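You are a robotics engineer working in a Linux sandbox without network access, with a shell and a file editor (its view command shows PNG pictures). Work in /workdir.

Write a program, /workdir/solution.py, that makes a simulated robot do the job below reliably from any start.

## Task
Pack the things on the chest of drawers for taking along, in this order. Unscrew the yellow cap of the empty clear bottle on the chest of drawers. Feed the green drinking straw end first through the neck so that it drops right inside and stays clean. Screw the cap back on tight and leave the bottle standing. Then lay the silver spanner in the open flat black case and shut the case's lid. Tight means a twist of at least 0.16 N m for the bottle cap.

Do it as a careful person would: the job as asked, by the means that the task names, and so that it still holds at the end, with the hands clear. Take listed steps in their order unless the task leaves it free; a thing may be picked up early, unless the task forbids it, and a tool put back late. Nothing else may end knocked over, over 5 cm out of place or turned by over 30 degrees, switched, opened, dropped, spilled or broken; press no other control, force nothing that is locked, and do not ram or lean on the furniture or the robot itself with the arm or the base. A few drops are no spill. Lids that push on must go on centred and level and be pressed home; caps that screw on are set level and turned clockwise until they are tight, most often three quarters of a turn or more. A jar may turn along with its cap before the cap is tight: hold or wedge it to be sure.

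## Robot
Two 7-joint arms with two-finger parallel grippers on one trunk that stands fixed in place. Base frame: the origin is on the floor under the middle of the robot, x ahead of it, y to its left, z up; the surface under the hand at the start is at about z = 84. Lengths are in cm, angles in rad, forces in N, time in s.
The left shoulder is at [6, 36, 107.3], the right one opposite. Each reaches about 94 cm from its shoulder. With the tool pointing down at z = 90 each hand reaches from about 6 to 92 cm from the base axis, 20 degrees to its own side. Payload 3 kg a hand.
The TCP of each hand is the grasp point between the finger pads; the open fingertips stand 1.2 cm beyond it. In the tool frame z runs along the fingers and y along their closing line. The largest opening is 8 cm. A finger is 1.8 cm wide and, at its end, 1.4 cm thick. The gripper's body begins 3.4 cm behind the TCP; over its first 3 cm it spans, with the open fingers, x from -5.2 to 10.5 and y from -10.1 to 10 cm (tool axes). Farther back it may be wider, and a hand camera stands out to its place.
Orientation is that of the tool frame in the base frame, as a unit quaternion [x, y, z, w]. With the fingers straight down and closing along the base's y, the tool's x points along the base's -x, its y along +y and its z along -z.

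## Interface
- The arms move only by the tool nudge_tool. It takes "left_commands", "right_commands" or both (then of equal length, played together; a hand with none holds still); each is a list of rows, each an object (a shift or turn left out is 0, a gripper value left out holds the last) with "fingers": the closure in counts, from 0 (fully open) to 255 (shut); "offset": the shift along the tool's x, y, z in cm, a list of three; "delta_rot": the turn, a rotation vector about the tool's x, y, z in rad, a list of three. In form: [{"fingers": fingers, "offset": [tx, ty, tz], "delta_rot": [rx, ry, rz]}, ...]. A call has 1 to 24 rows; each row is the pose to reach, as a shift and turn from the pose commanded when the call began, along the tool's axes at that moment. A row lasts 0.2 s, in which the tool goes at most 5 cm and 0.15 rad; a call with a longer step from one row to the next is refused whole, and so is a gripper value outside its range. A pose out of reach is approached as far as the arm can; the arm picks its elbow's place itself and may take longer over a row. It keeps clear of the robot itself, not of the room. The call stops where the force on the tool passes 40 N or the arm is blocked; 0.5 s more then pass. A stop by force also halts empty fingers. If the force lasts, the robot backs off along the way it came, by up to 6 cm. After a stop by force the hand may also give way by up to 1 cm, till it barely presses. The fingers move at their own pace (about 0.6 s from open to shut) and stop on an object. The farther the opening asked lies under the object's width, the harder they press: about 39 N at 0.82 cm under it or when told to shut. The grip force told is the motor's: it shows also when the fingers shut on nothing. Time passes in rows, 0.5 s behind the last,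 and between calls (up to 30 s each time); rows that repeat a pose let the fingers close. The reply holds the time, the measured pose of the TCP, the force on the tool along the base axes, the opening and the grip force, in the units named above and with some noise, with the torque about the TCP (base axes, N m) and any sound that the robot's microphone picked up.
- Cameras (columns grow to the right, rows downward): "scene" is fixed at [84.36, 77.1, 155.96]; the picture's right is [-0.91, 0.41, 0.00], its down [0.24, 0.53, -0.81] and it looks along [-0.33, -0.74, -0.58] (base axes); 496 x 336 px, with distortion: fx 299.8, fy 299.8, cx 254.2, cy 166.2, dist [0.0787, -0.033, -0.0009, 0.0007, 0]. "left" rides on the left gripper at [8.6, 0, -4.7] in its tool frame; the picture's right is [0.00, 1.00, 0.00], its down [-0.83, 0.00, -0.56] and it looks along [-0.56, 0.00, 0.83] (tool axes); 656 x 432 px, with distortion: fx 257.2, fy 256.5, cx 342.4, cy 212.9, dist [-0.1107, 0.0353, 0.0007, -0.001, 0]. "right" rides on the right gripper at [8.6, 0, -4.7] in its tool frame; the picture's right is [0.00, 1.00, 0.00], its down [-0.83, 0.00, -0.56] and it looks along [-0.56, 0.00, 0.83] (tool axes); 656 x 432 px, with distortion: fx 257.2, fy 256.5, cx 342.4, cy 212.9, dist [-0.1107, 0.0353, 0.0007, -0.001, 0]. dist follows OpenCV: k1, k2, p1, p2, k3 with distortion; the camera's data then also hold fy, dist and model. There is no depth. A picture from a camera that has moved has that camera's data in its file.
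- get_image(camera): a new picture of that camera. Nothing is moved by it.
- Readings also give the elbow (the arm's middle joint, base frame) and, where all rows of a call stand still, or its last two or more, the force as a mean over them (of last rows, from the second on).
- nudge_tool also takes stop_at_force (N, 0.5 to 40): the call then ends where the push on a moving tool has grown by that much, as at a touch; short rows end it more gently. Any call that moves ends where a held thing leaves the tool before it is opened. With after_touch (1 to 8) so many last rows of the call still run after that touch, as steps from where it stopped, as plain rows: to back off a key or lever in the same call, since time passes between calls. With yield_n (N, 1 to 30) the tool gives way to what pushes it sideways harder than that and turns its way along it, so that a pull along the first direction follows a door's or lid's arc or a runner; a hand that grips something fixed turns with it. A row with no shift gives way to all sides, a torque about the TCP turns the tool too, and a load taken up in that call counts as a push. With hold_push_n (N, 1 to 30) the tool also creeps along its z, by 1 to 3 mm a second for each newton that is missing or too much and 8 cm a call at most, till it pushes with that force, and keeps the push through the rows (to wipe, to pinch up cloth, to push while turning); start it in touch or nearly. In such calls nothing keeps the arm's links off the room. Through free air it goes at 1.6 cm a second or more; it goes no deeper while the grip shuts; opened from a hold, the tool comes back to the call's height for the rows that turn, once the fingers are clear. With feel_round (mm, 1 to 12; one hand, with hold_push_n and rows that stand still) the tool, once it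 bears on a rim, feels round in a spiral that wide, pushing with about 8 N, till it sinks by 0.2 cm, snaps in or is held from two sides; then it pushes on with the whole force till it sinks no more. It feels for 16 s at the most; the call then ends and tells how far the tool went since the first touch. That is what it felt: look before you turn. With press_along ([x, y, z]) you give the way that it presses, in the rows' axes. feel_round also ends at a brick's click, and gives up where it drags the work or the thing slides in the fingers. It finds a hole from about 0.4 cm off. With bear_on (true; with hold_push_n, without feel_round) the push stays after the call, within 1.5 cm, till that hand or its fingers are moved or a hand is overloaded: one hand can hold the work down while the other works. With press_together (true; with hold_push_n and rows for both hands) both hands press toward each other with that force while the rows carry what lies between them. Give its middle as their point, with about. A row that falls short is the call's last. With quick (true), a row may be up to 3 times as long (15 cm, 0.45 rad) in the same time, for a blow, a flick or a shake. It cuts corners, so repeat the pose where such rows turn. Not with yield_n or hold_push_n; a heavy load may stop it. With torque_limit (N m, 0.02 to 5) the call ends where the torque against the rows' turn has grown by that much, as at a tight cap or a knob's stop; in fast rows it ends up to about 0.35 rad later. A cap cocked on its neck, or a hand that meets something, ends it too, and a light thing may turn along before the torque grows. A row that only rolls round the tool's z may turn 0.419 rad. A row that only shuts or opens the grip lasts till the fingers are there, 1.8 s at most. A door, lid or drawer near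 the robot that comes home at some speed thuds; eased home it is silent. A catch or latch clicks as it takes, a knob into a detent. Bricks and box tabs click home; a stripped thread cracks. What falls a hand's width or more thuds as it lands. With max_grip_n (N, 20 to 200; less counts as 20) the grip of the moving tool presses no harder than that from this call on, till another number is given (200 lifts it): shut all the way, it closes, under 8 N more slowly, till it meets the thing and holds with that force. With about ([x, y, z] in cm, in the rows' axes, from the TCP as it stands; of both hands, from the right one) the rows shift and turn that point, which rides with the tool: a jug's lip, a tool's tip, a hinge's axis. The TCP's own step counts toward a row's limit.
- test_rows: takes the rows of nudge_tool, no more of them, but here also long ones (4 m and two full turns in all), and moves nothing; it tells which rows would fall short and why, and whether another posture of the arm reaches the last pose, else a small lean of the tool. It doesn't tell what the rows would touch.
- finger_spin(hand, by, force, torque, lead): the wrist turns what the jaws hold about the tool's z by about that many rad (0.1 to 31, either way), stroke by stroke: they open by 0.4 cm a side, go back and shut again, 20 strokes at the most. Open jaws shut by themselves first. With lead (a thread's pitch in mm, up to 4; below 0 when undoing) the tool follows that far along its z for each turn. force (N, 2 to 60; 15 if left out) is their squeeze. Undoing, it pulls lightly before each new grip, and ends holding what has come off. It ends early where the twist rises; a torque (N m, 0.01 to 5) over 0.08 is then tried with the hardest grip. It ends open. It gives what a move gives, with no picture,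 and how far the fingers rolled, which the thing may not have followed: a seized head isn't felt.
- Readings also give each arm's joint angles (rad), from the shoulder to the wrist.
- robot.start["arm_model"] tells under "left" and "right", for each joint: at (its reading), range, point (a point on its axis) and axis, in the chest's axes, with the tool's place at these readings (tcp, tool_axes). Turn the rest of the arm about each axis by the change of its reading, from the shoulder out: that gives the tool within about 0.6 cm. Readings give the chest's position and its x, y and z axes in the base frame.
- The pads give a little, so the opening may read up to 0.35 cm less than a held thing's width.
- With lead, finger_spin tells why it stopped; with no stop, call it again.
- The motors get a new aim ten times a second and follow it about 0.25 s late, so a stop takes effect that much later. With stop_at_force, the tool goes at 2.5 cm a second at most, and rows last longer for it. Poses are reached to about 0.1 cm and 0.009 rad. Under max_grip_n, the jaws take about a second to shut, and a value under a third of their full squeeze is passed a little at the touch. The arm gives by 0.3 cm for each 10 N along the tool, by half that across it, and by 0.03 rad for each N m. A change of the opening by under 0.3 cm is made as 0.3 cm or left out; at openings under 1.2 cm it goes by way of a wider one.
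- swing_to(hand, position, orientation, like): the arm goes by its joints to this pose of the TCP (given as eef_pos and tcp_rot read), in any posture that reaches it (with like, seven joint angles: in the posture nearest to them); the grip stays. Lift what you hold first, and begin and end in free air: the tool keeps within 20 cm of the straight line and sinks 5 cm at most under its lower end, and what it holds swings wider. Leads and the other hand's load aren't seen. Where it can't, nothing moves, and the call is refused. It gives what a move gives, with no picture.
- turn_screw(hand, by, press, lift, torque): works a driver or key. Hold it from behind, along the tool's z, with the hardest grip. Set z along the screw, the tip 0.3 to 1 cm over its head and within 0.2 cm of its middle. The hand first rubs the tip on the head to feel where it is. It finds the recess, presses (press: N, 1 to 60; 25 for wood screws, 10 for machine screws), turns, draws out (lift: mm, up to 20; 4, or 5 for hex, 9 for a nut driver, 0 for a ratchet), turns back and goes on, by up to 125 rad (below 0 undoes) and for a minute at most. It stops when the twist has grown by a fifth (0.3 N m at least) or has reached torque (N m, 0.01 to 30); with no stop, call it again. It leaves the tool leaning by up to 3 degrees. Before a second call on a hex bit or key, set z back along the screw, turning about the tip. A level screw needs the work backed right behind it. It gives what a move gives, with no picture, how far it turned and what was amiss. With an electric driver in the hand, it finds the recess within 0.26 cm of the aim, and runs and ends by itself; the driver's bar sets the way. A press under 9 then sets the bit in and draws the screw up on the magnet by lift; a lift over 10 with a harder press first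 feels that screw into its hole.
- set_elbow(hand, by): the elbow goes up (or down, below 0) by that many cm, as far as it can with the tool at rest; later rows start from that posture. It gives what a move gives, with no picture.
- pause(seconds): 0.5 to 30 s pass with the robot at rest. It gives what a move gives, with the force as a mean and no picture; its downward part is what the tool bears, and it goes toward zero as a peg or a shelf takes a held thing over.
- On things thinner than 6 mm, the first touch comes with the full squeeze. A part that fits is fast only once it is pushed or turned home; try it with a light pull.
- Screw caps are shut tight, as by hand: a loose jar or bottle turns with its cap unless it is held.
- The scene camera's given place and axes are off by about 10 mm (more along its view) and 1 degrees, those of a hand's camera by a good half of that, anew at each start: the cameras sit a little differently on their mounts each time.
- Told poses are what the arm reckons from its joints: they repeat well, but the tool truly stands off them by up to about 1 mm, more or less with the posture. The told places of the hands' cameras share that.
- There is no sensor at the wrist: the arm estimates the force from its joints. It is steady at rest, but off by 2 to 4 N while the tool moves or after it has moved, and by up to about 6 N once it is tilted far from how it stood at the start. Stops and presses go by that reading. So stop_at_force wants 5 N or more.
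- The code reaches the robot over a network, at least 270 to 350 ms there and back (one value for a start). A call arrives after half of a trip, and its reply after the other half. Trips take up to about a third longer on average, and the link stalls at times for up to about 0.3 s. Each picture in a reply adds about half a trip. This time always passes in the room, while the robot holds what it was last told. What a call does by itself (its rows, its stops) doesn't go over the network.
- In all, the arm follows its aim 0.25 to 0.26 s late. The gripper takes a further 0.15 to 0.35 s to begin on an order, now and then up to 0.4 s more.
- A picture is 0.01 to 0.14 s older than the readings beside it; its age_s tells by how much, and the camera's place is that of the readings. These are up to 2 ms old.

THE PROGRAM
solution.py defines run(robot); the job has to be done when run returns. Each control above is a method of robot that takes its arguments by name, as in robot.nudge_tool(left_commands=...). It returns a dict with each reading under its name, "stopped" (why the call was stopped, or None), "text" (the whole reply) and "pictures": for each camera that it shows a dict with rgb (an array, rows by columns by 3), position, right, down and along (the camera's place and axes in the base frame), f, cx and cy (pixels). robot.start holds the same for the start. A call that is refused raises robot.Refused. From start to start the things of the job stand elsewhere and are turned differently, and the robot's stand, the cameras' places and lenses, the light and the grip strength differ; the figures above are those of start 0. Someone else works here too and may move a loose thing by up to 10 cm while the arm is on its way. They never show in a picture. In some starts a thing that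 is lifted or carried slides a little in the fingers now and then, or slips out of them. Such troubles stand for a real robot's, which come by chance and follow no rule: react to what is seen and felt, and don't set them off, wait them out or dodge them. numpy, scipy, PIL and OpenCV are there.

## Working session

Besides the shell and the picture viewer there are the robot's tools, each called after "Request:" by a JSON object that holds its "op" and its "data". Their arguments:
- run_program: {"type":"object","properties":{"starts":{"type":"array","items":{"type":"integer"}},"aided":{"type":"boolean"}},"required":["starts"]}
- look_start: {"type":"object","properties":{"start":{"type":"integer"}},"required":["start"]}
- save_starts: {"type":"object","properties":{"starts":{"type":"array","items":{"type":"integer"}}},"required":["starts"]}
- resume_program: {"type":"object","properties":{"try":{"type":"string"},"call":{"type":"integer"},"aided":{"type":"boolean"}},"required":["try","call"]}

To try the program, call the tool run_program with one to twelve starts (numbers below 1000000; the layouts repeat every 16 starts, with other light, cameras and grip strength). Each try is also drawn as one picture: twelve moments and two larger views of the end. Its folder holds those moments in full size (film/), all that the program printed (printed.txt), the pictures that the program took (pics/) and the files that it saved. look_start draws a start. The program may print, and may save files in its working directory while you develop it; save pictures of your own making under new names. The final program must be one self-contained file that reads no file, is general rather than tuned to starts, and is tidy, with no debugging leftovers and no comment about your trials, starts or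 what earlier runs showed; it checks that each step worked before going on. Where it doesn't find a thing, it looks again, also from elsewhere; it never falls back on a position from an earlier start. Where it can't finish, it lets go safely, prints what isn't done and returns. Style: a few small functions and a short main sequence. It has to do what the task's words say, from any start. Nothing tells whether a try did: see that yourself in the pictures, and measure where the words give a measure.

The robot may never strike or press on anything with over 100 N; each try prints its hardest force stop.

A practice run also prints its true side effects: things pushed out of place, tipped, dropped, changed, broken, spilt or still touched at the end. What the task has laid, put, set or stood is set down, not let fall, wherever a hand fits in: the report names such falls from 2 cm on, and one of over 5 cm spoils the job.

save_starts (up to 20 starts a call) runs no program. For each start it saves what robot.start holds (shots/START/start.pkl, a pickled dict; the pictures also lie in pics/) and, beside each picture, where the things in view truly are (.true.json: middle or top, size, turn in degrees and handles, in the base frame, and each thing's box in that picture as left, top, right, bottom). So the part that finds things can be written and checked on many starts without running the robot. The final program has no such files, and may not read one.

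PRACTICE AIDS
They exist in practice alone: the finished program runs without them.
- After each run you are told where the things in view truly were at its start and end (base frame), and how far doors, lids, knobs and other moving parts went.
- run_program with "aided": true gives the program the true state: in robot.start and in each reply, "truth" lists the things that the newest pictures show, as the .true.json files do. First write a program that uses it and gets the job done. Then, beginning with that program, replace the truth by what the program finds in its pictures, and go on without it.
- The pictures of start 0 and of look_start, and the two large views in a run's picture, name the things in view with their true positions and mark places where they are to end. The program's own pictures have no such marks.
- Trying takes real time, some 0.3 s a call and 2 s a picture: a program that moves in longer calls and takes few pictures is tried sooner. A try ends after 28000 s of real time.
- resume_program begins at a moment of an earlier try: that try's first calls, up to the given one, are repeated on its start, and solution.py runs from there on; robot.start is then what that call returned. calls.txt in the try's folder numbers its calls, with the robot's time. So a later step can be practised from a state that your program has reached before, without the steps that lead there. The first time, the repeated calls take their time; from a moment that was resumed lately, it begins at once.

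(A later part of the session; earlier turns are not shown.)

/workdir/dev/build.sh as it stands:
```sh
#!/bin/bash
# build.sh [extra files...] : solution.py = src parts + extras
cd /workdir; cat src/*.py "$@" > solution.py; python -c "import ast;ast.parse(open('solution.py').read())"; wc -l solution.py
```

```bash
cd /workdir && cat src/e_ways.py; cat dev/xlay.py dev/x_cap.py dev/inject.py dev/f1.py dev/dbg.py dev/tr.sh
```

```text
# ---------------------------------------------------------------- ways to get at the things

# Paths of the tool in the frame of a thing, with a cost each. The hand looks at the thing from the first poses.
Ways = namedtuple('Ways', 'thing paths costs width skip spare')
HEADINGS = np.radians(range(0, 360, 15))
CAP_GRIP, STRAW_DROP = TOP + 22.5, TOP + 23.7


def ways(thing, options, width=8., skip=(), spare=lambda place: []):
    """skip names the things that the hand may touch, and spare gives further room that it has to leave free."""
    paths, costs = zip(*options)
    return Ways(thing, np.array(paths), np.array(costs, float), width, skip, spare)


def raised(tool, *heights):
    return [shifted(tool, height * UP) for height in heights]


def cap_ways(holder=0.):
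    """Straight down on the bottle, with the camera best across the heading of the hand that holds it."""
    return ways('bottle', [(raised(pose(CAP_GRIP * UP, leaning(heading, 0.)), 6.5, 4, 1.5), 3 * np.cos(heading - holder) ** 2)
                           for heading in HEADINGS])


def loose_cap_ways():
    """Straight down on the cap, best with the fingers on its round wall if it lies on its side."""
    return ways('cap', [(raised(pick_pose(0, heading, 0.), 12, 4, 0), 4 * np.sin(heading) ** 2 + 3 * np.sin(2 * heading) ** 2)
                        for heading in HEADINGS], 4.5, ('cap',))


def hold_ways():
    options = []
    for heading, lean in grid(HEADINGS, np.radians([78, 72])):
        tool = pose((TOP + 14) * UP - .4 * flat(heading), leaning(heading, lean))
        options.append(([shifted(tool, up * UP - back * flat(heading)) for back, up in ((11, 3), (6, .5), (0, 0))], 3 * np.cos(lean)))
    return ways('bottle', options, skip=('bottle',), spare=headroom)


def carry_ways(track):
    """Take the bottle by its top, carry it just over the chest along the track, and draw back.

    The hand always leans, since the cap may cling to pads that stand square to it.
    """
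    options = []
    for heading, lean, roll in grid(HEADINGS, np.radians([16, 28, 42, 60, 78]), (0, np.pi)):
        tool = pose((CAP + .1 + .4 * np.cos(lean)) * UP, leaning(heading, lean) @ turned(UP, roll))
        back = UP / 3 - tool[:3, 2]
        carry = [shifted(tool, point + 1.3 * UP) for point in track]
        options.append(([shifted(tool, 8 * back), shifted(tool, 3.5 * back), tool, *carry, shifted(carry[-1], 5 * back)], 2 * lean + roll / 3))
    return ways('bottle', options, skip=('bottle',))


def pick_pose(along, heading, lean):
    """The fingertips just over the top, astride a thing that lies along x."""
    rot = leaning(heading, lean)
    return pose((along, 0, TOP + .14 + .9 * abs(np.sin(lean))) - FINGERTIP * rot[:, 2], rot)


def pick_path(along, heading, lean):
    tool = pick_pose(along, heading, lean)
    return [shifted(tool, 4 * UP - 8 * tool[:3, 2]), *raised(tool, 4, 2, 0)]


def straw_ways():
    options = []
    for end, inward, turn, lean in grid((0, np.pi), (2.5, 5, 8), (0, np.pi), np.linspace(-1, 1, 9)):
        path = pick_path((inward - STRAW_LENGTH / 2) * np.cos(end), end + turn, lean)
        options.append((path, .4 * inward + turn / 3 + 3 * abs(lean) + 4 * lean ** 2))
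    return ways('straw', options, 2.5, ('straw',))


def feed_pose(tip, direction, heading, height):
    """The tool pose that hangs a straw, given in the tool's frame, straight over the neck with its tip at this height."""
    rot = frame(-UP, flat(heading)) @ frame(direction, UP).T
    return pose(height * UP - rot @ tip, rot)


def feed_ways(tip=(-19, 0, 1), direction=(-1, 0, 0), headings=HEADINGS):
    tools = [feed_pose(np.array(tip), np.array(direction), heading, NECK) for heading in headings]
    return ways('bottle', [(raised(tool, 4.5, -8, STRAW_DROP + 2 * abs(direction[2]) - tool[2, 3]), 0) for tool in tools], .6)


def lay_ways(lean, along):
    """Low over the rim into the case, tipped away from its lid, and out again; along is where the fingers are on the spanner."""
    options = []
    for heading, tip, x, y, turn in grid((0, np.pi), np.radians([15, 20, 25]), (-1, 0, 1), (-.6, -1.2, -1.8), (-.25, 0, .25)):
        tool = pose((x, y, TOP + 1.8), turned((1, 0, 0), tip) @ yawed(turn)) @ shifted(pick_pose(along * np.cos(heading), heading, lean), -TOP * UP)
        options.append((raised(tool, 3.2, 2.8, 0, 4) + [shifted(tool, (0, -2, 13))], 3 * tip + .4 * abs(x) + 2 * abs(turn)))
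    return ways('case', options, 1.8, ('spanner',))


def spanner_ways(cell, lean):
    """Down on the spanner, so that the hand can go straight on into the case.

    A spanner on the case's rim has room under it, so there the fingers go deeper and may tip aside.
    """
    options, lay, on_rim = [], lay_ways(lean, 0), cell.spanner_lift() > 1
    case = np.linalg.inv(cell.frame_of('spanner')) @ cell.frame_of('case')
    for along, heading, tip in grid((0, -1.5, 1.5, -3.2, 3.2), (0, np.pi), (0, -.35, .35) if on_rim else [0]):
        pick = tilted((1, 0, 0), tip) @ shifted(pick_path(along, heading, lean), -.6 * on_rim * UP)
        for i in RNG.choice(len(lay.paths), 24, replace=False):
            turn = Rot.from_matrix((np.linalg.inv(pick[0]) @ case @ lay.paths[i, 0])[:3, :3]).magnitude()
            options.append(([*pick, *case @ lay.paths[i]], 1.5 * abs(along) + 6 * abs(tip) + turn + lay.costs[i]))
    return ways('spanner', options, 2.3, ('spanner',), lambda _: tray_solids(cell.places['case'], .5 * on_rim))


def lid_ways(angle):
    """Come behind the lid with shut fingertips and follow the arc of its edge; a push lower down drags the case."""
    lids = [lid_frame(np.zeros(3), a) for a in np.linspace(angle, np.radians(15), 7)]
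    options = []
    for (out, behind), along, (heading, lean), roll in itertools.product(
            ((10, 2), (11.5, 3), (12.4, 2.6)), (-7.5, -4, 0, 4, 7.5), [(0., 0.), *grid(HEADINGS[::3], (.3, .6, 1))], HEADINGS[::6]):
        rot = leaning(heading, lean) @ turned(UP, roll)
        tips = [(along, out, -LID_DEPTH - behind)] + [(along, 12.1 - .5 * lean, -LID_DEPTH - 1)] * 2 + [(along, 11.3, -LID_DEPTH - 1)] * 4
        path = [pose(hinge + axes @ tip - .3 * rot[:, 2], rot) for (hinge, axes), tip in zip(lids, tips)]
        entry = [shifted(path[0], back * unit(UP / 2 - rot[:, 2])) for back in (9, 5.5, 3, 1.5)]
        options.append((entry + path, .4 * abs(along) + 1.5 * lean + rot[1, 2]))
    found, lid = ways('case', options, 0., ('lid', 'spanner')), lid_solids(np.zeros(3), angle)
    clear = gap(*carried(np.vstack([HAND, finger_balls(0)]), found.paths[:, :5]), lid).min(1) > .7
    return found._replace(paths=found.paths[clear], costs=found.costs[clear])


def slide_ways(start, end):
    """Put spread fingertips down on both sides of the case's middle line, and push its front wall along that line."""
    options = []
    for heading, lean, aside in grid((-np.pi / 2, np.pi / 2), (0, -.25, .25, -.5, .5), (0, -1.5, 1.5)):
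        down, pushed = (shifted(pick_pose(aside, heading, lean), (0, y, 1.7)) for y in (start, end))
        options.append((raised(down, 12, 5, 0) + raised(pushed, 0, 5), 6 * abs(lean) + abs(aside)))
    return ways('case', options, 6., ('tray', 'spanner') + ('lid',) * bool(end > start))


def press_ways():
    options = []
    for heading, lean in grid(HEADINGS, (0, .3, .6)):
        tool = shifted(pick_pose(0, heading, lean), (0, -4.3, RIM + LID_DEPTH - TOP))
        options.append((raised(tool, 12, 4), 6 * lean))
    return ways('case', options, 0.)


def choose(cell, arm, options, alone=False):
    """Plan one of the ways; alone leaves the other arm out of account."""
    solids = cell.solids(arm, *options.skip, *('left', 'right') * alone) + options.spare(cell.places[options.thing])
    return arm.plan(cell.frame_of(options.thing) @ options.paths, options.costs, solids, options.width)


def free_arm(cell, options):
    """An empty hand that can follow one of these ways, with the other arm parked; or None."""
    for arm in (cell.right, cell.left):
        if not arm.holds and choose(cell, arm, options, alone=True):
            cell.other(arm).park()
            return arm
    return None


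def check_way(cell, way, name):
    """A thing that there is no way to may not be where it seems to be."""
    if not way:
        cell.lost.add(name)
        raise Trouble(f'no hand can get at the {name}')


def approach(cell, arm, options):
    """Go toward a thing, looking at it twice more on the way; gives the rest of the path."""
    choice = arm and (choose(cell, arm, options) or choose(cell, arm, options))
    check_way(cell, choice, options.thing)
    path = options.paths[choice.index]
    arm.travel(choice.postures[0])
    arm.opening, arm.retreat = options.width, []
    for tool in path[:2]:
        arm.retreat = [arm.pose]
        arm.move(cell.frame_of(options.thing) @ tool, fingers=None if arm.holds else closure_for(options.width))
        cell.look_again(arm, options.thing)
    path = cell.frame_of(options.thing) @ path
    arm.retreat = [path[1], path[0]]
    return path[2:]

LAYOUTS = [{'chest': [74.495, 9.58, -0.785], 'fan': [92.88, 24.146, -0.785], 'bottle': [65.0, 5.4, 0.0], 'straw': [74.0, 24.5, 0.785], 'spanner': [58.5, 18.2, 1.082], 'case': [56.5, -10.4, -2.077]}, {'chest': [78.095, 6.08, -0.785], 'fan': [96.48, 20.646, -0.785], 'bottle': [83.2, -7.7, 0.0], 'straw': [77.6, 21.0, 0.785], 'spanner': [41.7, -4.8, -2.094], 'case': [58.3, -17.0, -0.698]}, {'chest': [81.595, 2.58, -0.785], 'fan': [99.98, 17.146, -0.785], 'bottle': [74.8, -8.8, 0.0], 'straw': [81.1, 17.5, 0.785], 'spanner': [56.7, -1.0, 2.217], 'case': [62.8, -23.9, 2.566]}, {'chest': [78.095, 6.08, -0.785], 'fan': [96.48, 20.646, -0.785], 'bottle': [58.3, 11.4, 0.0], 'straw': [77.6, 21.0, 0.785], 'spanner': [44.3, -4.1, -2.112], 'case': [67.8, -9.7, 0.628]}, {'chest': [78.095, 6.08, -0.785], 'fan': [96.48, 20.646, -0.785], 'bottle': [69.3, 3.0, 0.0], 'straw': [77.6, 21.0, 0.785], 'spanner':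 [55.2, -2.3, 0.716], 'case': [65.5, -15.2, -0.96]}, {'chest': [74.495, 9.58, -0.785], 'fan': [92.88, 24.146, -0.785], 'bottle': [70.6, 0.2, 0.0], 'straw': [74.0, 24.5, 0.785], 'spanner': [54.9, 4.3, 1.169], 'case': [60.0, -18.6, 0.279]}, {'chest': [78.095, 6.08, -0.785], 'fan': [96.48, 20.646, -0.785], 'bottle': [63.6, 16.3, 0.0], 'straw': [77.6, 21.0, 0.785], 'spanner': [55.2, 1.3, 1.134], 'case': [64.9, -19.9, 1.274]}, {'chest': [45.9, 59.5, 0.0], 'fan': [48.6, 82.8, 0.0], 'bottle': [62.5, 58.1, 0.0], 'straw': [35.0, 69.7, 1.571], 'spanner': [33.2, 38.8, 2.059], 'case': [55.4, 34.4, -1.431]}, {'chest': [78.095, 6.08, -0.785], 'fan': [96.48, 20.646, -0.785], 'bottle': [85.2, -3.5, 0.0], 'straw': [77.6, 21.0, 0.785], 'spanner': [57.1, 4.9, -1.518], 'case': [65.7, -16.2, -0.419]}, {'chest': [78.095, 6.08, -0.785], 'fan': [96.48, 20.646, -0.785], 'bottle': [74.0, -1.5, 0.0], 'straw': [77.6, 21.0, 0.785], 'spanner': [56.8, -9.6, -2.251], 'case': [67.0, -17.5, -2.443]}, {'chest': [81.595, 2.58, -0.785], 'fan': [99.98, 17.146, -0.785], 'bottle': [63.6, 7.8, 0.0], 'straw': [81.1, 17.5, 0.785], 'spanner': [75.4, -3.1, -0.611], 'case': [69.6, -19.0, -1.501]}, {'chest': [78.095, 6.08, -0.785], 'fan': [96.48, 20.646, -0.785], 'bottle': [63.2, 9.5, 0.0], 'straw': [77.6, 21.0, 0.785], 'spanner': [46.0, -6.4, 1.065], 'case': [71.9, -13.6, 1.588]}, {'chest': [81.595, 2.58, -0.785], 'fan': [99.98, 17.146, -0.785], 'bottle': [73.4, -1.7, 0.0], 'straw': [81.1, 17.5, 0.785], 'spanner': [55.4, -6.2, 0.244], 'case': [65.8, -14.8, -2.356]}, {'chest': [81.595, 2.58, -0.785], 'fan': [99.98, 17.146, -0.785], 'bottle': [82.0, -7.1, 0.0], 'straw': [81.1, 17.5, 0.785], 'spanner': [65.3, -3.9, -1.292], 'case': [63.3, -25.5, 2.705]}, {'chest': [78.095, 13.18, -0.785], 'fan': [96.48, 27.746, -0.785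], 'bottle': [81.1, 11.9, 0.0], 'straw': [77.6, 28.1, 0.785], 'spanner': [59.9, 16.3, -1.536], 'case': [68.9, -4.0, 2.897]}, {'chest': [74.495, 9.58, -0.785], 'fan': [92.88, 24.146, -0.785], 'bottle': [70.4, 9.8, 0.0], 'straw': [74.0, 24.5, 0.785], 'spanner': [43.6, 4.7, -1.815], 'case': [57.1, -15.1, 2.129]}]
def true_cell(robot):
    cell = Cell(robot); T = {t['name']: t for t in robot.start['truth']}
    def miss(L):
        return sum(norm(np.array(T[n].get('top', T[n].get('centre'))[:2]) - L[k][:2]) for n, k in (('empty bottle', 'bottle'), ('spanner', 'spanner'), ('tool case', 'case')) if n in T)
    cell.layout = int(np.argmin([miss(L) for L in LAYOUTS]))
    cell.places = {k: np.array(v) for k, v in LAYOUTS[cell.layout].items()}
    cell.look_again = lambda *a, **k: None
    return cell
def truth(cell, *names):
    T = {}
    for cam in ('scene', 'right', 'left'):
        T.update({t['name']: t for t in cell.call('get_image', camera=cam)['truth']})
        if all(n in T for n in names): break
    return [T.get(n) for n in names]

def run(robot):
    cell = true_cell(robot); left, right = cell.arms
    left.park()
    attempt(cell, unscrew_cap)
    left.let_go(); left.park()
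    spots = cell.anywhere(2); spots = spots[norm(spots - at(right.shoulder, 0)) < 74]
    spot = spots[free_room(cell, spots).argmax()]
    print('spot', spot.round(), free_room(cell, spot[None]).round())
    for n in range(14):
        lean, h = (0., (12, 20, 27)[n % 3]) if cell.layout in (0, 2) else (.5, 39)
        paths = np.array([[pose(at(spot, TOP + h), leaning(heading, lean))] for heading in HEADINGS])
        ch = right.plan(paths, np.zeros(24), cell.solids(right), 3)
        right.travel(ch.postures[0])
        p = right.pos
        right.holds, right.load = None, NOTHING
        right.grip(closure_for(3.8)); right.grip(0)
        t, = truth(cell, 'bottle cap')
        if not t:
            right.look(at(p, TOP), 0, 1.3, 0, 40); t, = truth(cell, 'bottle cap')
        if not t or t['centre'][2] < 80:
            print('lost', h); return
        m = np.array(t['centre']); cell.places['cap'] = at(m, 0)
        right.look(m, 0, .9, 0, 18)
        print(f"{len(LOG)-1}:h{h} d{norm((m-p)[:2]):.0f} z{m[2]}", end='; ')
        ch = choose(cell, right, loose_cap_ways())
        if not ch: return
        right.travel(ch.postures[0]); right.move(*(cell.frame_of('cap') @ loose_cap_ways().paths[ch.index]), fingers=closure_for(5.5))
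        if right.grip(255, 25) < 2.6 or m[2] > 85.2: return
        del cell.places['cap']; take_cap(right)

# ---- fault injection
_run = run
def run(robot):
    layout = true_cell(robot).layout
    fault = FAULTS.get(layout); done = []; rng = np.random.default_rng(layout + SEED)
    G = globals()
    def shift(cell, name):
        real = cell.places[name]
        for _ in range(2000):
            p = real + rng.uniform(4, 10) * flat(rng.uniform(0, 6.3))
            r = {'bottle': 4.5, 'case': 10, 'straw': 4, 'spanner': 6}[name]
            if cell.overhang(p, r) == 0 and gap(at(p, TOP + 2)[None], r, cell.things(name, 'chest')) > 0: break
        cell.places[name] = p; cell.work_spot = None if cell.work_spot is None else cell.places['bottle']
        print('INJECT', name, (real - p)[:2].round(1))
    def wrap(fn, when, act, after=False):
        old = G[fn]
        def new(cell, *a, **k):
            hit = not done and when(cell, *a)
            if hit: done.append(1)
            if hit and not after: act(cell, *a)
            r = old(cell, *a, **k)
            if hit and after: act(cell, *a)
            return r
        new.__name__ = fn; G[fn] = new
    def drop(name, n):
        old = Arm.swing; count = []
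        def swing(self, postures):
            r = old(self, postures)
            if r and self.holds == name:
                count.append(1)
                if len(count) == n:
                    print('INJECT drop', name, self.pos); self.grip(100); self.grip(255 if name != 'straw' else closure_for(.6))
            return r
        Arm.swing = swing
    yes = lambda *a: True
    if fault == 'b1': wrap('approach', lambda c, a, o: o.thing == 'bottle', lambda c, *a: shift(c, 'bottle'))
    if fault == 'b2': wrap('pick_straw', yes, lambda c, *a: shift(c, 'bottle'), True)
    if fault == 'b3': wrap('screw_cap_on', yes, lambda c, *a: shift(c, 'bottle'))
    if fault == 's': wrap('pick_straw', yes, lambda c, *a: shift(c, 'straw'))
    if fault == 'sp': wrap('pick_spanner', yes, lambda c, *a: shift(c, 'spanner'))
    if fault == 'c1': wrap('pick_spanner', yes, lambda c, *a: shift(c, 'case'), True)
    if fault == 'c2': wrap('lower_lid', yes, lambda c, *a: shift(c, 'case'))
    if fault and fault[0] == 'd': drop(fault[2:], int(fault[1]))
    _run(robot)
SEED=0; FAULTS={2:'b2',3:'d1straw',5:'d1spanner',8:'d2spanner'}


# ================================================================ debugging add-on
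import pickle, time as _time
np.set_printoptions(precision=2, suppress=True, linewidth=200)
LOG, TRUTH = [], {}
_call, _view = Cell.call, Cell.view
def _dcall(self, control, **a):
    try: r = _call(self, control, **a)
    except self.robot.Refused as e:
        open('trace.txt', 'a').write(f'REFUSED {control} {str(e)[:200]}\n'); raise
    side = a.get('hand') or ('left' if 'left_commands' in a or a.get('camera') == 'left' else 'right')
    import sys; f = sys._getframe(1); names = []
    while f and f.f_code.co_name != 'run': names.append(f.f_code.co_name); f = f.f_back
    extra = {k: v for k, v in r.items() if not k.startswith(('left', 'right', 'chest')) and k not in ('t', 'text', 'pictures', 'truth') and v}
    opts = {k: v for k, v in a.items() if k not in ('hand', 'position', 'orientation', 'like') and 'commands' not in k}
    self.n = getattr(self, 'n', 0) + 1; reply, r = r, self.read
    open('trace.txt', 'a').write(f"{self.n} t{r['t']} {'<'.join(n for n in names if n[0] != '<')[:60]} {side[0].upper()} {opts or ''} {r[side + '_eef_pos']} F{r[side + '_wrist_force']} w{r[side + '_width']} g{r[side + '_grip_force']} {extra or ''}"
        + (f" dq{np.abs(np.array(a['like']) - r[side + '_joint angles']).max():.2f}" if 'like' in a else '') + (f' pic{len(LOG)}' if control == 'get_image' else '') + '\n')
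    return reply
def _dview(self, camera, reply):
    v = _view(self, camera, reply)
    import sys; f = sys._getframe(1); names = []
    while f and f.f_code.co_name != 'run': names.append(f.f_code.co_name); f = f.f_back
    for t in reply.get('truth', []): TRUTH[t['name'] + ('/top' if 'top' in t else '')] = dict(t, t=self.read['t'])
    LOG.append(dict(cam=camera, tag='<'.join(n for n in names[1:] if n[0] != '<' and n != 'picture')[:40], pic=reply['pictures'][camera], balls=v.robot_balls, mount=v.mount.copy(),
                    truth=dict(TRUTH), places=dict(self.places), lid=self.lid, read={k: x for k, x in self.read.items() if k not in ('pictures', 'truth', 'text')}))
    pickle.dump(LOG[-1], open('log.pkls', 'ab'))
    LOG[-1] = None
    return v
Cell.call, Cell.view = _dcall, _dview
_print = print
def print(*a, **k):
    import sys, traceback
    _print(*a, **k); open('trace.txt', 'a').write('REFUSED ---- ' + ' '.join(map(str, a))[:150] + '\n')
    e = sys.exc_info()[1]
    if e is not None and not isinstance(e, Trouble): open('errors.txt', 'a').write(traceback.format_exc())
#!/bin/bash
# tr.sh RUN from to : compact trace
awk -v a=$2 -v b=$3 '$1=="REFUSED"{if(p)print substr($0,1,90);next} {p=($1>=a&&$1<=b)} p' /workdir/runs/$1/trace.txt | sed -e 's/<attempt//; s/<attemp\b//; s/, the commanded.*//; s/; the commanded pose.*//' -e "s/{'camera': '[a-z]*'} //; s/'//g; s/stopped in row/row/; s/the force on the tool changed by as much as was asked/FORCE/; s/, /,/g" | sed -E "s/(move|swing|picture|grip|lift|travel)<(picture<|travel<|lift<)?/\1</; s/\{max_grip_n: 200\} //" | cut -c1-${4:-190}
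```

```bash
cd /workdir && cat src/c_see.py; sed -n 1,60p src/a_geo.py; cat dev/t_capsee.py; cat dev/ed.py
```

```text
# ---------------------------------------------------------------- pictures

WOOD = np.array([62., 51., 47.])


def ramp(value, low, high):
    return np.clip((value - low) / (high - low), 0, 1)


def contrast(image):
    """How far each pixel stands out from its surroundings, so that glare does not count."""
    return image + 2.56 - cv2.medianBlur(np.uint8(np.clip(50 * image + 128, 0, 255)), 51) / 50


class View:
    """A picture with its camera; mount is the camera's turn and shift from where it is said to sit."""

    def __init__(self, picture, mount, robot_balls, wood=WOOD):
        self.rgb, self.mount, self.robot_balls, self.wood = picture['rgb'], mount, robot_balls, wood
        self.told_eye = np.array(picture['position'])
        self.told_axes = Rot.from_matrix(np.transpose([picture['right'], picture['down'], picture['along']])).as_matrix()
        self.lens = np.array([[picture['f'], 0, picture['cx']], [0, picture['fy'], picture['cy']], [0, 0, 1]])
        self.dist = np.array(picture['dist'])
        self.cues = {}

    eye = property(lambda self: self.told_eye + self.told_axes @ self.mount[3:])
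    axes = property(lambda self: self.told_axes @ turned(self.mount[:3], 1))

    def pixels(self, points):
        local = (points - self.eye) @ self.axes
        xy = local[..., :2] / np.maximum(local[..., 2:], .1)
        square = np.minimum((xy ** 2).sum(-1, keepdims=True), 4)
        k1, k2, p1, p2 = self.dist[:4]
        xy = xy * (1 + k1 * square + k2 * square ** 2 + 2 * (xy @ [p2, p1])[..., None]) + square * [p2, p1]
        return xy * self.lens.diagonal()[:2] + self.lens[:2, 2]

    def own_rays(self, pixels):
        xy = cv2.undistortPointsIter(np.float64(pixels).reshape(-1, 1, 2), self.lens, self.dist, None, None, (3, 30, 1e-6))
        return unit(np.insert(xy[:, 0], 2, 1, axis=1))

    def sample(self, image, points):
        return map_coordinates(image, np.moveaxis(self.pixels(points), -1, 0)[::-1], order=1)

    @cached_property
    def free(self):
        """1 where the robot is not in the picture."""
        height, width = self.rgb.shape[:2]
        rays = self.own_rays(grid(np.arange(1.5, height, 4), np.arange(1.5, width, 4))[:, ::-1]) @ self.told_axes.T
        toward, radii = self.robot_balls[0] - self.told_eye, self.robot_balls[1] + .3
        outside = norm(toward) > radii + 1
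        hidden = (rays @ toward[outside].T > np.sqrt(norm(toward[outside]) ** 2 - radii[outside] ** 2)).any(1)
        return cv2.resize(np.float32(~hidden).reshape(height // 4, width // 4), (width, height))

    @cached_property
    def features(self):
        grey = cv2.createCLAHE(3, (6, 4)).apply(cv2.cvtColor(self.rgb, cv2.COLOR_RGB2GRAY))
        sift = cv2.SIFT_create(1500, contrastThreshold=.015, enable_precise_upscale=True)
        points, marks = sift.detectAndCompute(grey, np.uint8(self.free > .9))
        return self.own_rays([p.pt for p in points]), np.sqrt(marks / marks.sum(1, keepdims=True))

    def learn_wood(self, chest):
        """Take the colour of the chest's top in this picture as the measure of all colours."""
        points = np.insert(placed(grid(np.arange(-21, 21), np.arange(-38, 38)), chest), 2, TOP, axis=1)
        points = points[self.sample(self.free * self.cue('brown'), points) > .5]
        if len(points) > 100:
            self.wood = np.array([np.median(self.sample(np.float32(self.rgb[..., i]), points)) for i in range(3)])
        self.cues = {}

    def cue(self, name):
        if name not in self.cues:
            smooth = cv2.GaussianBlur(np.float32(self.rgb), (0, 0), 1.5 if name in ('brown', 'black') else .6)
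            self.cues[name] = np.float32(CUES[name](*np.log((smooth + 4) / (self.wood + 4)).transpose(2, 0, 1)))
        return self.cues[name]


CUES = {
    'brown': lambda r, g, b: ramp(r - b, -.2, -.1) * ramp(r - b, .4, .3) * ramp(g, .7, .4) * ramp(g, -.7, -.5),
    'blue': lambda r, g, b: ramp(b - r, .4, .7),
    'white': lambda r, g, b: ramp(np.minimum(r, b), .3, .7),
    'black': lambda r, g, b: ramp(r, -.1, -.4) * ramp(b - r, .7, .5) * ramp(b - r, .07, .19),
    'yellow': lambda r, g, b: ramp(np.minimum(r, g) - b, .35, .65) * ramp(r - g, .45, .3),
    'green': lambda r, g, b: ramp(g - np.maximum(r, b), .15, .45),
    'greenish': lambda r, g, b: ramp(g - np.maximum(r, b), .04, .14),
    'greenness': lambda r, g, b: g - (r + b) / 2,
    'steel': lambda r, g, b: ramp(contrast(2 * b - r), .12, .5) * ramp(g - np.maximum(r, b), .25, .1),
    'light': lambda r, g, b: np.maximum(r, b - .25),
    'pale': lambda r, g, b: (r + g) / 2,
}


def common_marks(views):
    """Rays to the marks that two views have in common beyond doubt, and the numbers of those views."""
    rows = []
    for (i, a), (j, b) in itertools.combinations(enumerate(views), 2):
        for best, second in cv2.BFMatcher().knnMatch(a.features[1], b.features[1], k=2):
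            if best.distance < .8 * second.distance:
                rows.append([i, j, *b.features[0][best.trainIdx], *a.features[0][best.queryIdx]])
    check(len(rows) > 50, 'the pictures have too little in common')
    _, index, count = np.unique(np.array(rows)[:, :5], axis=0, return_index=True, return_counts=True)
    rows = np.array(rows)[index[count == 1]]
    return rows[:, 5:], rows[:, 2:5], rows[:, 0].astype(int), rows[:, 1].astype(int)


def calibrate(views):
    """The mount that makes the rays to the same marks in a hand's pictures meet, and how doubtful it is."""
    rays_a, rays_b, first, second = common_marks(views)
    told_axes, told_eyes = np.array([v.told_axes for v in views]), np.array([v.told_eye for v in views])

    def meeting(mount):
        """By how many pixels two rays miss each other, and how far out."""
        axes, eyes = told_axes @ turned(mount[:3], 1), told_eyes + told_axes @ mount[3:]
        a, b = np.einsum('nij,nj->ni', axes[first], rays_a), np.einsum('nij,nj->ni', axes[second], rays_b)
        (over_a, over_b), normal = np.cross(eyes[second] - eyes[first], [a, b]), np.cross(a, b)
        return 257 * (over_a * b).sum(1) / np.hypot(norm(over_a), norm(over_b)), (over_b * normal).sum(1) / norm(normal) ** 2

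    mount, usual = np.zeros(6), np.array([.01] * 3 + [1] * 3)
    for pixels in (8, 3, 1, .5):
        misses, depths = meeting(mount)
        good = (np.abs(misses) < 4 * pixels) & (depths > 12) & (depths < 200)
        fit = least_squares(lambda m: np.r_[meeting(m)[0][good], .3 * m / usual], mount, loss='cauchy', f_scale=pixels, x_scale=usual)
        mount = fit.x
    return mount, (.5 * np.sqrt(np.linalg.inv(fit.jac.T @ fit.jac).diagonal()) / usual).max()


# ---------------------------------------------------------------- finding things

def layer(views, cue, z, ticks, screens):
    """What the views show of a cue on a level plane, sharp and blurred."""
    points = np.stack([*np.meshgrid(*ticks, indexing='ij'), np.full((len(ticks[0]), len(ticks[1])), z)], -1)
    total, seen = .003, .01
    for view in views:
        shown = cv2.remap(np.dstack([view.cue(cue) * view.free, view.free]), np.float32(view.pixels(points)), None, cv2.INTER_LINEAR)
        visible = in_sight(view.eye, points, screens)
        total, seen = total + visible * shown[..., 0], seen + visible * shown[..., 1]
    return total / seen, cv2.GaussianBlur(total / seen, (0, 0), 3)


def flat_score(model, fine, views, places, screens=()):
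    """A function that scores a level model at places like these, leaving out what the screens hide.

    A model is a list of (cue, height, groups of points, weight); of each, the group that shows the cue most counts.
    """
    reach = max(norm(part[2][0]).max() for part in model) + 3
    low, high = places[:, :2].min(0) - reach, places[:, :2].max(0) + reach
    ticks = [np.arange(a, b, fine) for a, b in zip(low, high)]
    layers = {key: layer(views, *key, ticks, screens) for key in {part[:2] for part in model}}

    def score(blurred, trial):
        def shown(image, points):
            return map_coordinates(image, np.moveaxis(placed(points, trial) - low, -1, 0) / fine, order=1, mode='nearest').mean(-1)

        return sum(weight * np.max([shown(layers[cue, z][blurred], points) for points in groups], 0)
                   for cue, z, groups, weight in model)

    return score


def refine(score, places, step):
    """Search with the blurred score, again along the best place's heading, and then near it with the sharp score."""
    step = np.array(step)
    for slide in (10, 0):
        best = climb(partial(score, True), places, 1.5 * step, rounds=6, tries=20)[0]
        noise = RNG.normal(size=(200, 3)) * np.linspace(0, 1, 200)[:, None]
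        places = best + step * noise + np.outer(RNG.normal(size=200), slide * step[0] * flat(best[2])) * bool(step[2])
    return climb(partial(score, False), places, step / 2, keep=2, rounds=9)


def outline(half, count):
    along = np.linspace(-1, 1, count)
    return np.vstack([grid(along, (-1, 1)), grid((-1, 1), along[1:-1])]) * half


def ring(radius, count=16):
    return radius * flat(np.arange(count) * 2 * np.pi / count)[:, :2]


def rod_model(cue, length, shaft, head, flank, height=.35):
    along, end = np.linspace(-1, 1, 13) * (length / 2 - 2), length / 2 * np.array([1, -1])
    parts = [([grid(along, (-shaft, shaft))], .7), ([grid(along[::2], (side,)) for side in (-flank, flank)], -.7),
             ([grid(np.outer(end, 1 - np.array([.6, 1.4, 2.4]) / length).ravel(), (-head, head))], .3),
             ([grid(end * (1 + .8 / length), (-head, head))], -.3)]
    return [(cue, TOP + height, groups, weight) for groups, weight in parts]


CHEST_MODEL = [('brown', TOP, [outline(CHEST - 1, 12)], 1), ('brown', TOP, [outline(CHEST + 1, 12)], -.7),
               ('brown', TOP, [grid(range(-18, 19, 6), range(-35, 36, 7))], 3),
               ('blue', TOP, [grid(CHEST[0] + np.array([3, 6]), range(-36, 37, 8))], 1)]
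FAN_MODEL = [('white', TOP + 2, [np.vstack([ring(9), ring(5, 8)])], 1), ('white', TOP + 2, [ring(13)], -.6)]
STRAW_MODEL = rod_model('green', STRAW_LENGTH, .12, .12, .9)
SPANNER_MODEL = rod_model('steel', SPANNER_LENGTH, .3, .75, 1.6)
ON_EDGE_MODEL = rod_model('steel', SPANNER_LENGTH, .1, .15, 1.4, 1.05)
BODY = np.array([(2.5, 3.15, 0), (4, 3.15, 0), (6, 3.15, 0), (8.5, 3.15, 0), (10.5, 3.03, 0), (12, 3.03, 0), (14, 3.17, 0),
                 (15.5, 3.17, -.06), (16.8, 3, -.2), (18, 2.7, -.35), (19, 2.25, -.55), (19.8, 1.7, -.7)]) + [TOP, 0, 0]
RIM_SLOPES = -np.array([0, .12, .25, .45, .7, 1.1, 1.7, 2.6])
CAP_EDGES = np.vstack([grid([CAP + .75], [1.55], RIM_SLOPES), grid([CAP - .75], [1.55], -RIM_SLOPES)])
NECK_EDGES = grid([NECK], [1.3], RIM_SLOPES)
BOX_EDGES = np.array([p for p in grid(*[(-1, -.4, .4, 1)] * 2, (-1, 1)) if np.abs(p[:2]).max() == 1])


def spanner_score(views, case, lid, lying, on_edge, blurred, places):
    """lying and on_edge score the spanner on the bare top; in or on the case it is looked up at its height."""
    scores, (lifts, slopes) = np.maximum(lying(blurred, places), .88 * on_edge(blurred, places)), resting(places, case)
    high = lifts > .1

    def shown(points):
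        heights = TOP + .35 + lifts[high, None] + slopes[high, None] * points[:, 0]
        points, total, seen = np.dstack([placed(points * .97, places[high]), heights]), .003, .01
        for view in views:
            weight = view.sample(view.free, points) * in_sight(view.eye, points, lid)
            image = cv2.GaussianBlur(view.cue('steel'), (0, 0), 3) if blurred else view.cue('steel')
            total, seen = total + weight * view.sample(image, points), seen + weight
        return (total / seen).mean(-1)

    scores[high] = sum(weight * np.max([shown(points) for points in groups], 0) for _, _, groups, weight in SPANNER_MODEL)
    return scores


def yellow_edge(inner, outer):
    return np.tanh(1.5 * np.maximum(inner - outer, 0))


def clear_edge(inner, outer):
    """Clear plastic is paler than a dark ground, and a little darker than a light one."""
    light = ramp(outer, .55, .85)
    return (1 - light) * np.tanh(2.5 * np.maximum(inner - outer, 0)) + light * np.tanh(10 * (outer - inner)) * ramp(inner, .4, .6)


def round_score(views, cue, judge, profile, blurred, places):
    """How well a cue just inside and just outside its outline speaks for an upright round thing.

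    Its profile is a list of (height, radius, slope).
    """
    height, radius, slope = profile.T
    total, seen = 0, len(profile) / 2
    for view in views:
        toward = view.eye[:2] - places[:, :2]
        cosine = (radius + slope * (view.eye[2] - height)) / norm(toward)[:, None]
        around = bearing(toward)[:, None] + np.multiply.outer([1, -1], np.arccos(np.clip(cosine, -1, 1)))
        edge = places[:, None] * [1, 1, 0] + radius[:, None] * flat(around) + height[:, None] * UP
        outward = (.5 if blurred else .12) * unit(flat(around) - slope[:, None] * UP)
        weight = view.sample(view.free, edge) * (np.abs(cosine) < 1)
        shown = judge(view.sample(view.cue(cue), edge - outward), view.sample(view.cue(cue), edge + outward))
        total, seen = total + (weight * shown).sum((0, 2)), seen + weight.sum((0, 2))
    return total / seen


def bottle_score(views, capped, blurred, places):
    body = round_score(views, 'pale', clear_edge, BODY, blurred, places)
    if capped:
        return .6 * body + .4 * round_score(views, 'yellow', yellow_edge, CAP_EDGES, blurred, places)
    return .5 * body + .3 * round_score(views, 'pale', clear_edge, NECK_EDGES, blurred, places)


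def cap_score(views, case, blurred, places):
    """How well the yellow fits the outline of a loose cap that lies flat or on its side."""
    axes = np.array([UP + 0 * places, flat(places[:, 2])])[:, :, None]
    heights = TOP + resting(places, case, 1)[0] + [[.75], [1.55]]
    middles = places * [1, 1, 0] + heights[..., None] * UP
    total, seen, step = 0, 8, .5 if blurred else .12
    for view in views:
        outward = ring(1) @ frame(view.eye - middles, view.axes[:, 0])[..., :2].swapaxes(-1, -2)
        along = (outward * axes).sum(-1, keepdims=True)
        edge = middles[:, :, None] + 1.55 * unit(outward - along * axes) + .75 * np.sign(along) * axes
        weight = view.sample(view.free, edge)
        shown = yellow_edge(*(view.sample(view.cue('yellow'), edge + side * outward) for side in (-step, step)))
        total, seen = total + (weight * shown).sum(-1), seen + weight.sum(-1)
    return (total / seen).max(0)


def case_score(views, lid, blurred, places):
    """How much blacker and darker it is just inside the case's outline than just outside."""
    boxes = [solid((0, 0, TOP + 1.7), (*CASE, 1.7)), *lid_solids(np.zeros(3), lid)]
    margin = 1.2 if blurred else .35
    inner = np.vstack([centre + (BOX_EDGES * np.maximum(half - margin, 0)) @ axes.T for centre, half, _, axes in boxes])
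    outer = np.vstack([centre + (BOX_EDGES * (half + margin)) @ axes.T for centre, half, _, axes in boxes])
    rot, origin = yawed(places[:, 2]), places * [1, 1, 0]
    points = origin[:, None] + np.stack([inner, outer])[:, None] @ rot.swapaxes(1, 2)
    total, seen = 0, 3
    for view in views:
        beside = in_sight(np.einsum('ni,nij->nj', view.eye - origin, rot)[:, None], outer, boxes, margin / 2)
        free, black, light = (view.sample(image, points) for image in (view.free, view.cue('black'), view.cue('light')))
        weights = np.array([free[0], free[1] * beside, free[0] * free[1] * beside])
        shown = [black[0] - .5, .5 - black[1], np.tanh(5 * (light[1] - light[0]))]
        total, seen = total + (weights * shown).sum(-1), seen + weights.sum(-1)
    return [.3, .3, .7] @ (total / seen)
"""Put a straw into a bottle and a spanner into a case, with two arms.

The left hand holds the bottle while the right one works the cap. Lengths are in cm, in the base frame.
The place of a thing on the chest of drawers is (x, y, heading).
"""
import itertools
from collections import namedtuple
from functools import cached_property, partial

import cv2
import numpy as np
from scipy.ndimage import map_coordinates
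from scipy.optimize import least_squares
from scipy.spatial.transform import Rotation as Rot

UP = np.array([0., 0., 1.])
RNG = np.random.default_rng(0)

TOP = 84.0
CHEST = np.array([22.2, 39.5])
CASE = np.array([9.5, 6.25])
RIM, LID_LENGTH, LID_DEPTH, LID_OPEN, LID_DOWN = TOP + 3.4, 12.5, 1.5, np.radians(115), .04
NECK, CAP = TOP + 22.4, TOP + 21.95
STRAW_LENGTH, SPANNER_LENGTH = 21.4, 13.9
FINGERTIP = 1.2


class Trouble(Exception):
    """A step did not go as it should."""


def check(condition, words):
    if not condition:
        raise Trouble(words)


# ---------------------------------------------------------------- geometry

def norm(v):
    return np.linalg.norm(v, axis=-1)


def unit(v):
    return np.asarray(v, float) / norm(v)[..., None]


def flat(heading):
    return np.stack([np.cos(heading), np.sin(heading), 0. * heading], -1)


def bearing(v):
    return np.arctan2(v[..., 1], v[..., 0])


def at(place, z):
    return np.array([place[0], place[1], z])


def frame(z, x):
    """Axes with this z, and with their x as near to the given one as can be."""
from logs import *
import time
for run,idx,true in (('049_start96',range(40,46),(68.2,2.8)),('051_start112',None,(45.35,1.55)),('035_start60',None,None)):
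    log=readlog(run)
    if idx is None: idx=[i for i,l in enumerate(log) if 'find_cap' in l['tag']][:6]
    log=log[:max(idx)+1]; V=mkviews(log)
    cell=Cell.__new__(Cell); cell.places=dict(log[-1]['places']); cell.lid=LID_OPEN; cell.capped=False
    k=KINDS['cap']; places=cell.anywhere(k.spacing,np.radians(k.headings))
    for n in (3,4,6):
        t=time.time(); sc=cell.scorer('cap',[V[i] for i in list(idx)[:n]],places)
        print(run,n,*refine(partial(cell.likelihood,'cap',sc),places,k.step),true,round(time.time()-t,1))
import os; os.chdir('/workdir/src')
A,B,C,D,E,F='a_geo.py b_arm.py c_see.py d_cell.py e_ways.py f_job.py'.split()
def sub(p,a,b,new):
    s=open(p).read(); i=s.index(a); j=s.index(b,i) if b else len(s); open(p,'w').write(s[:i]+new+s[j:])
def rep(p,a,b):
    s=open(p).read(); assert a in s,a; open(p,'w').write(s.replace(a,b))
```

```bash
cd /workdir && echo "SEED=0; FAULTS={i:('d1cap','d2cap')[i%2] for i in range(16)}" > dev/f1.py && dev/build.sh dev/dbg.py dev/xlay.py dev/inject.py dev/f1.py
```

```text
1803 solution.py
```

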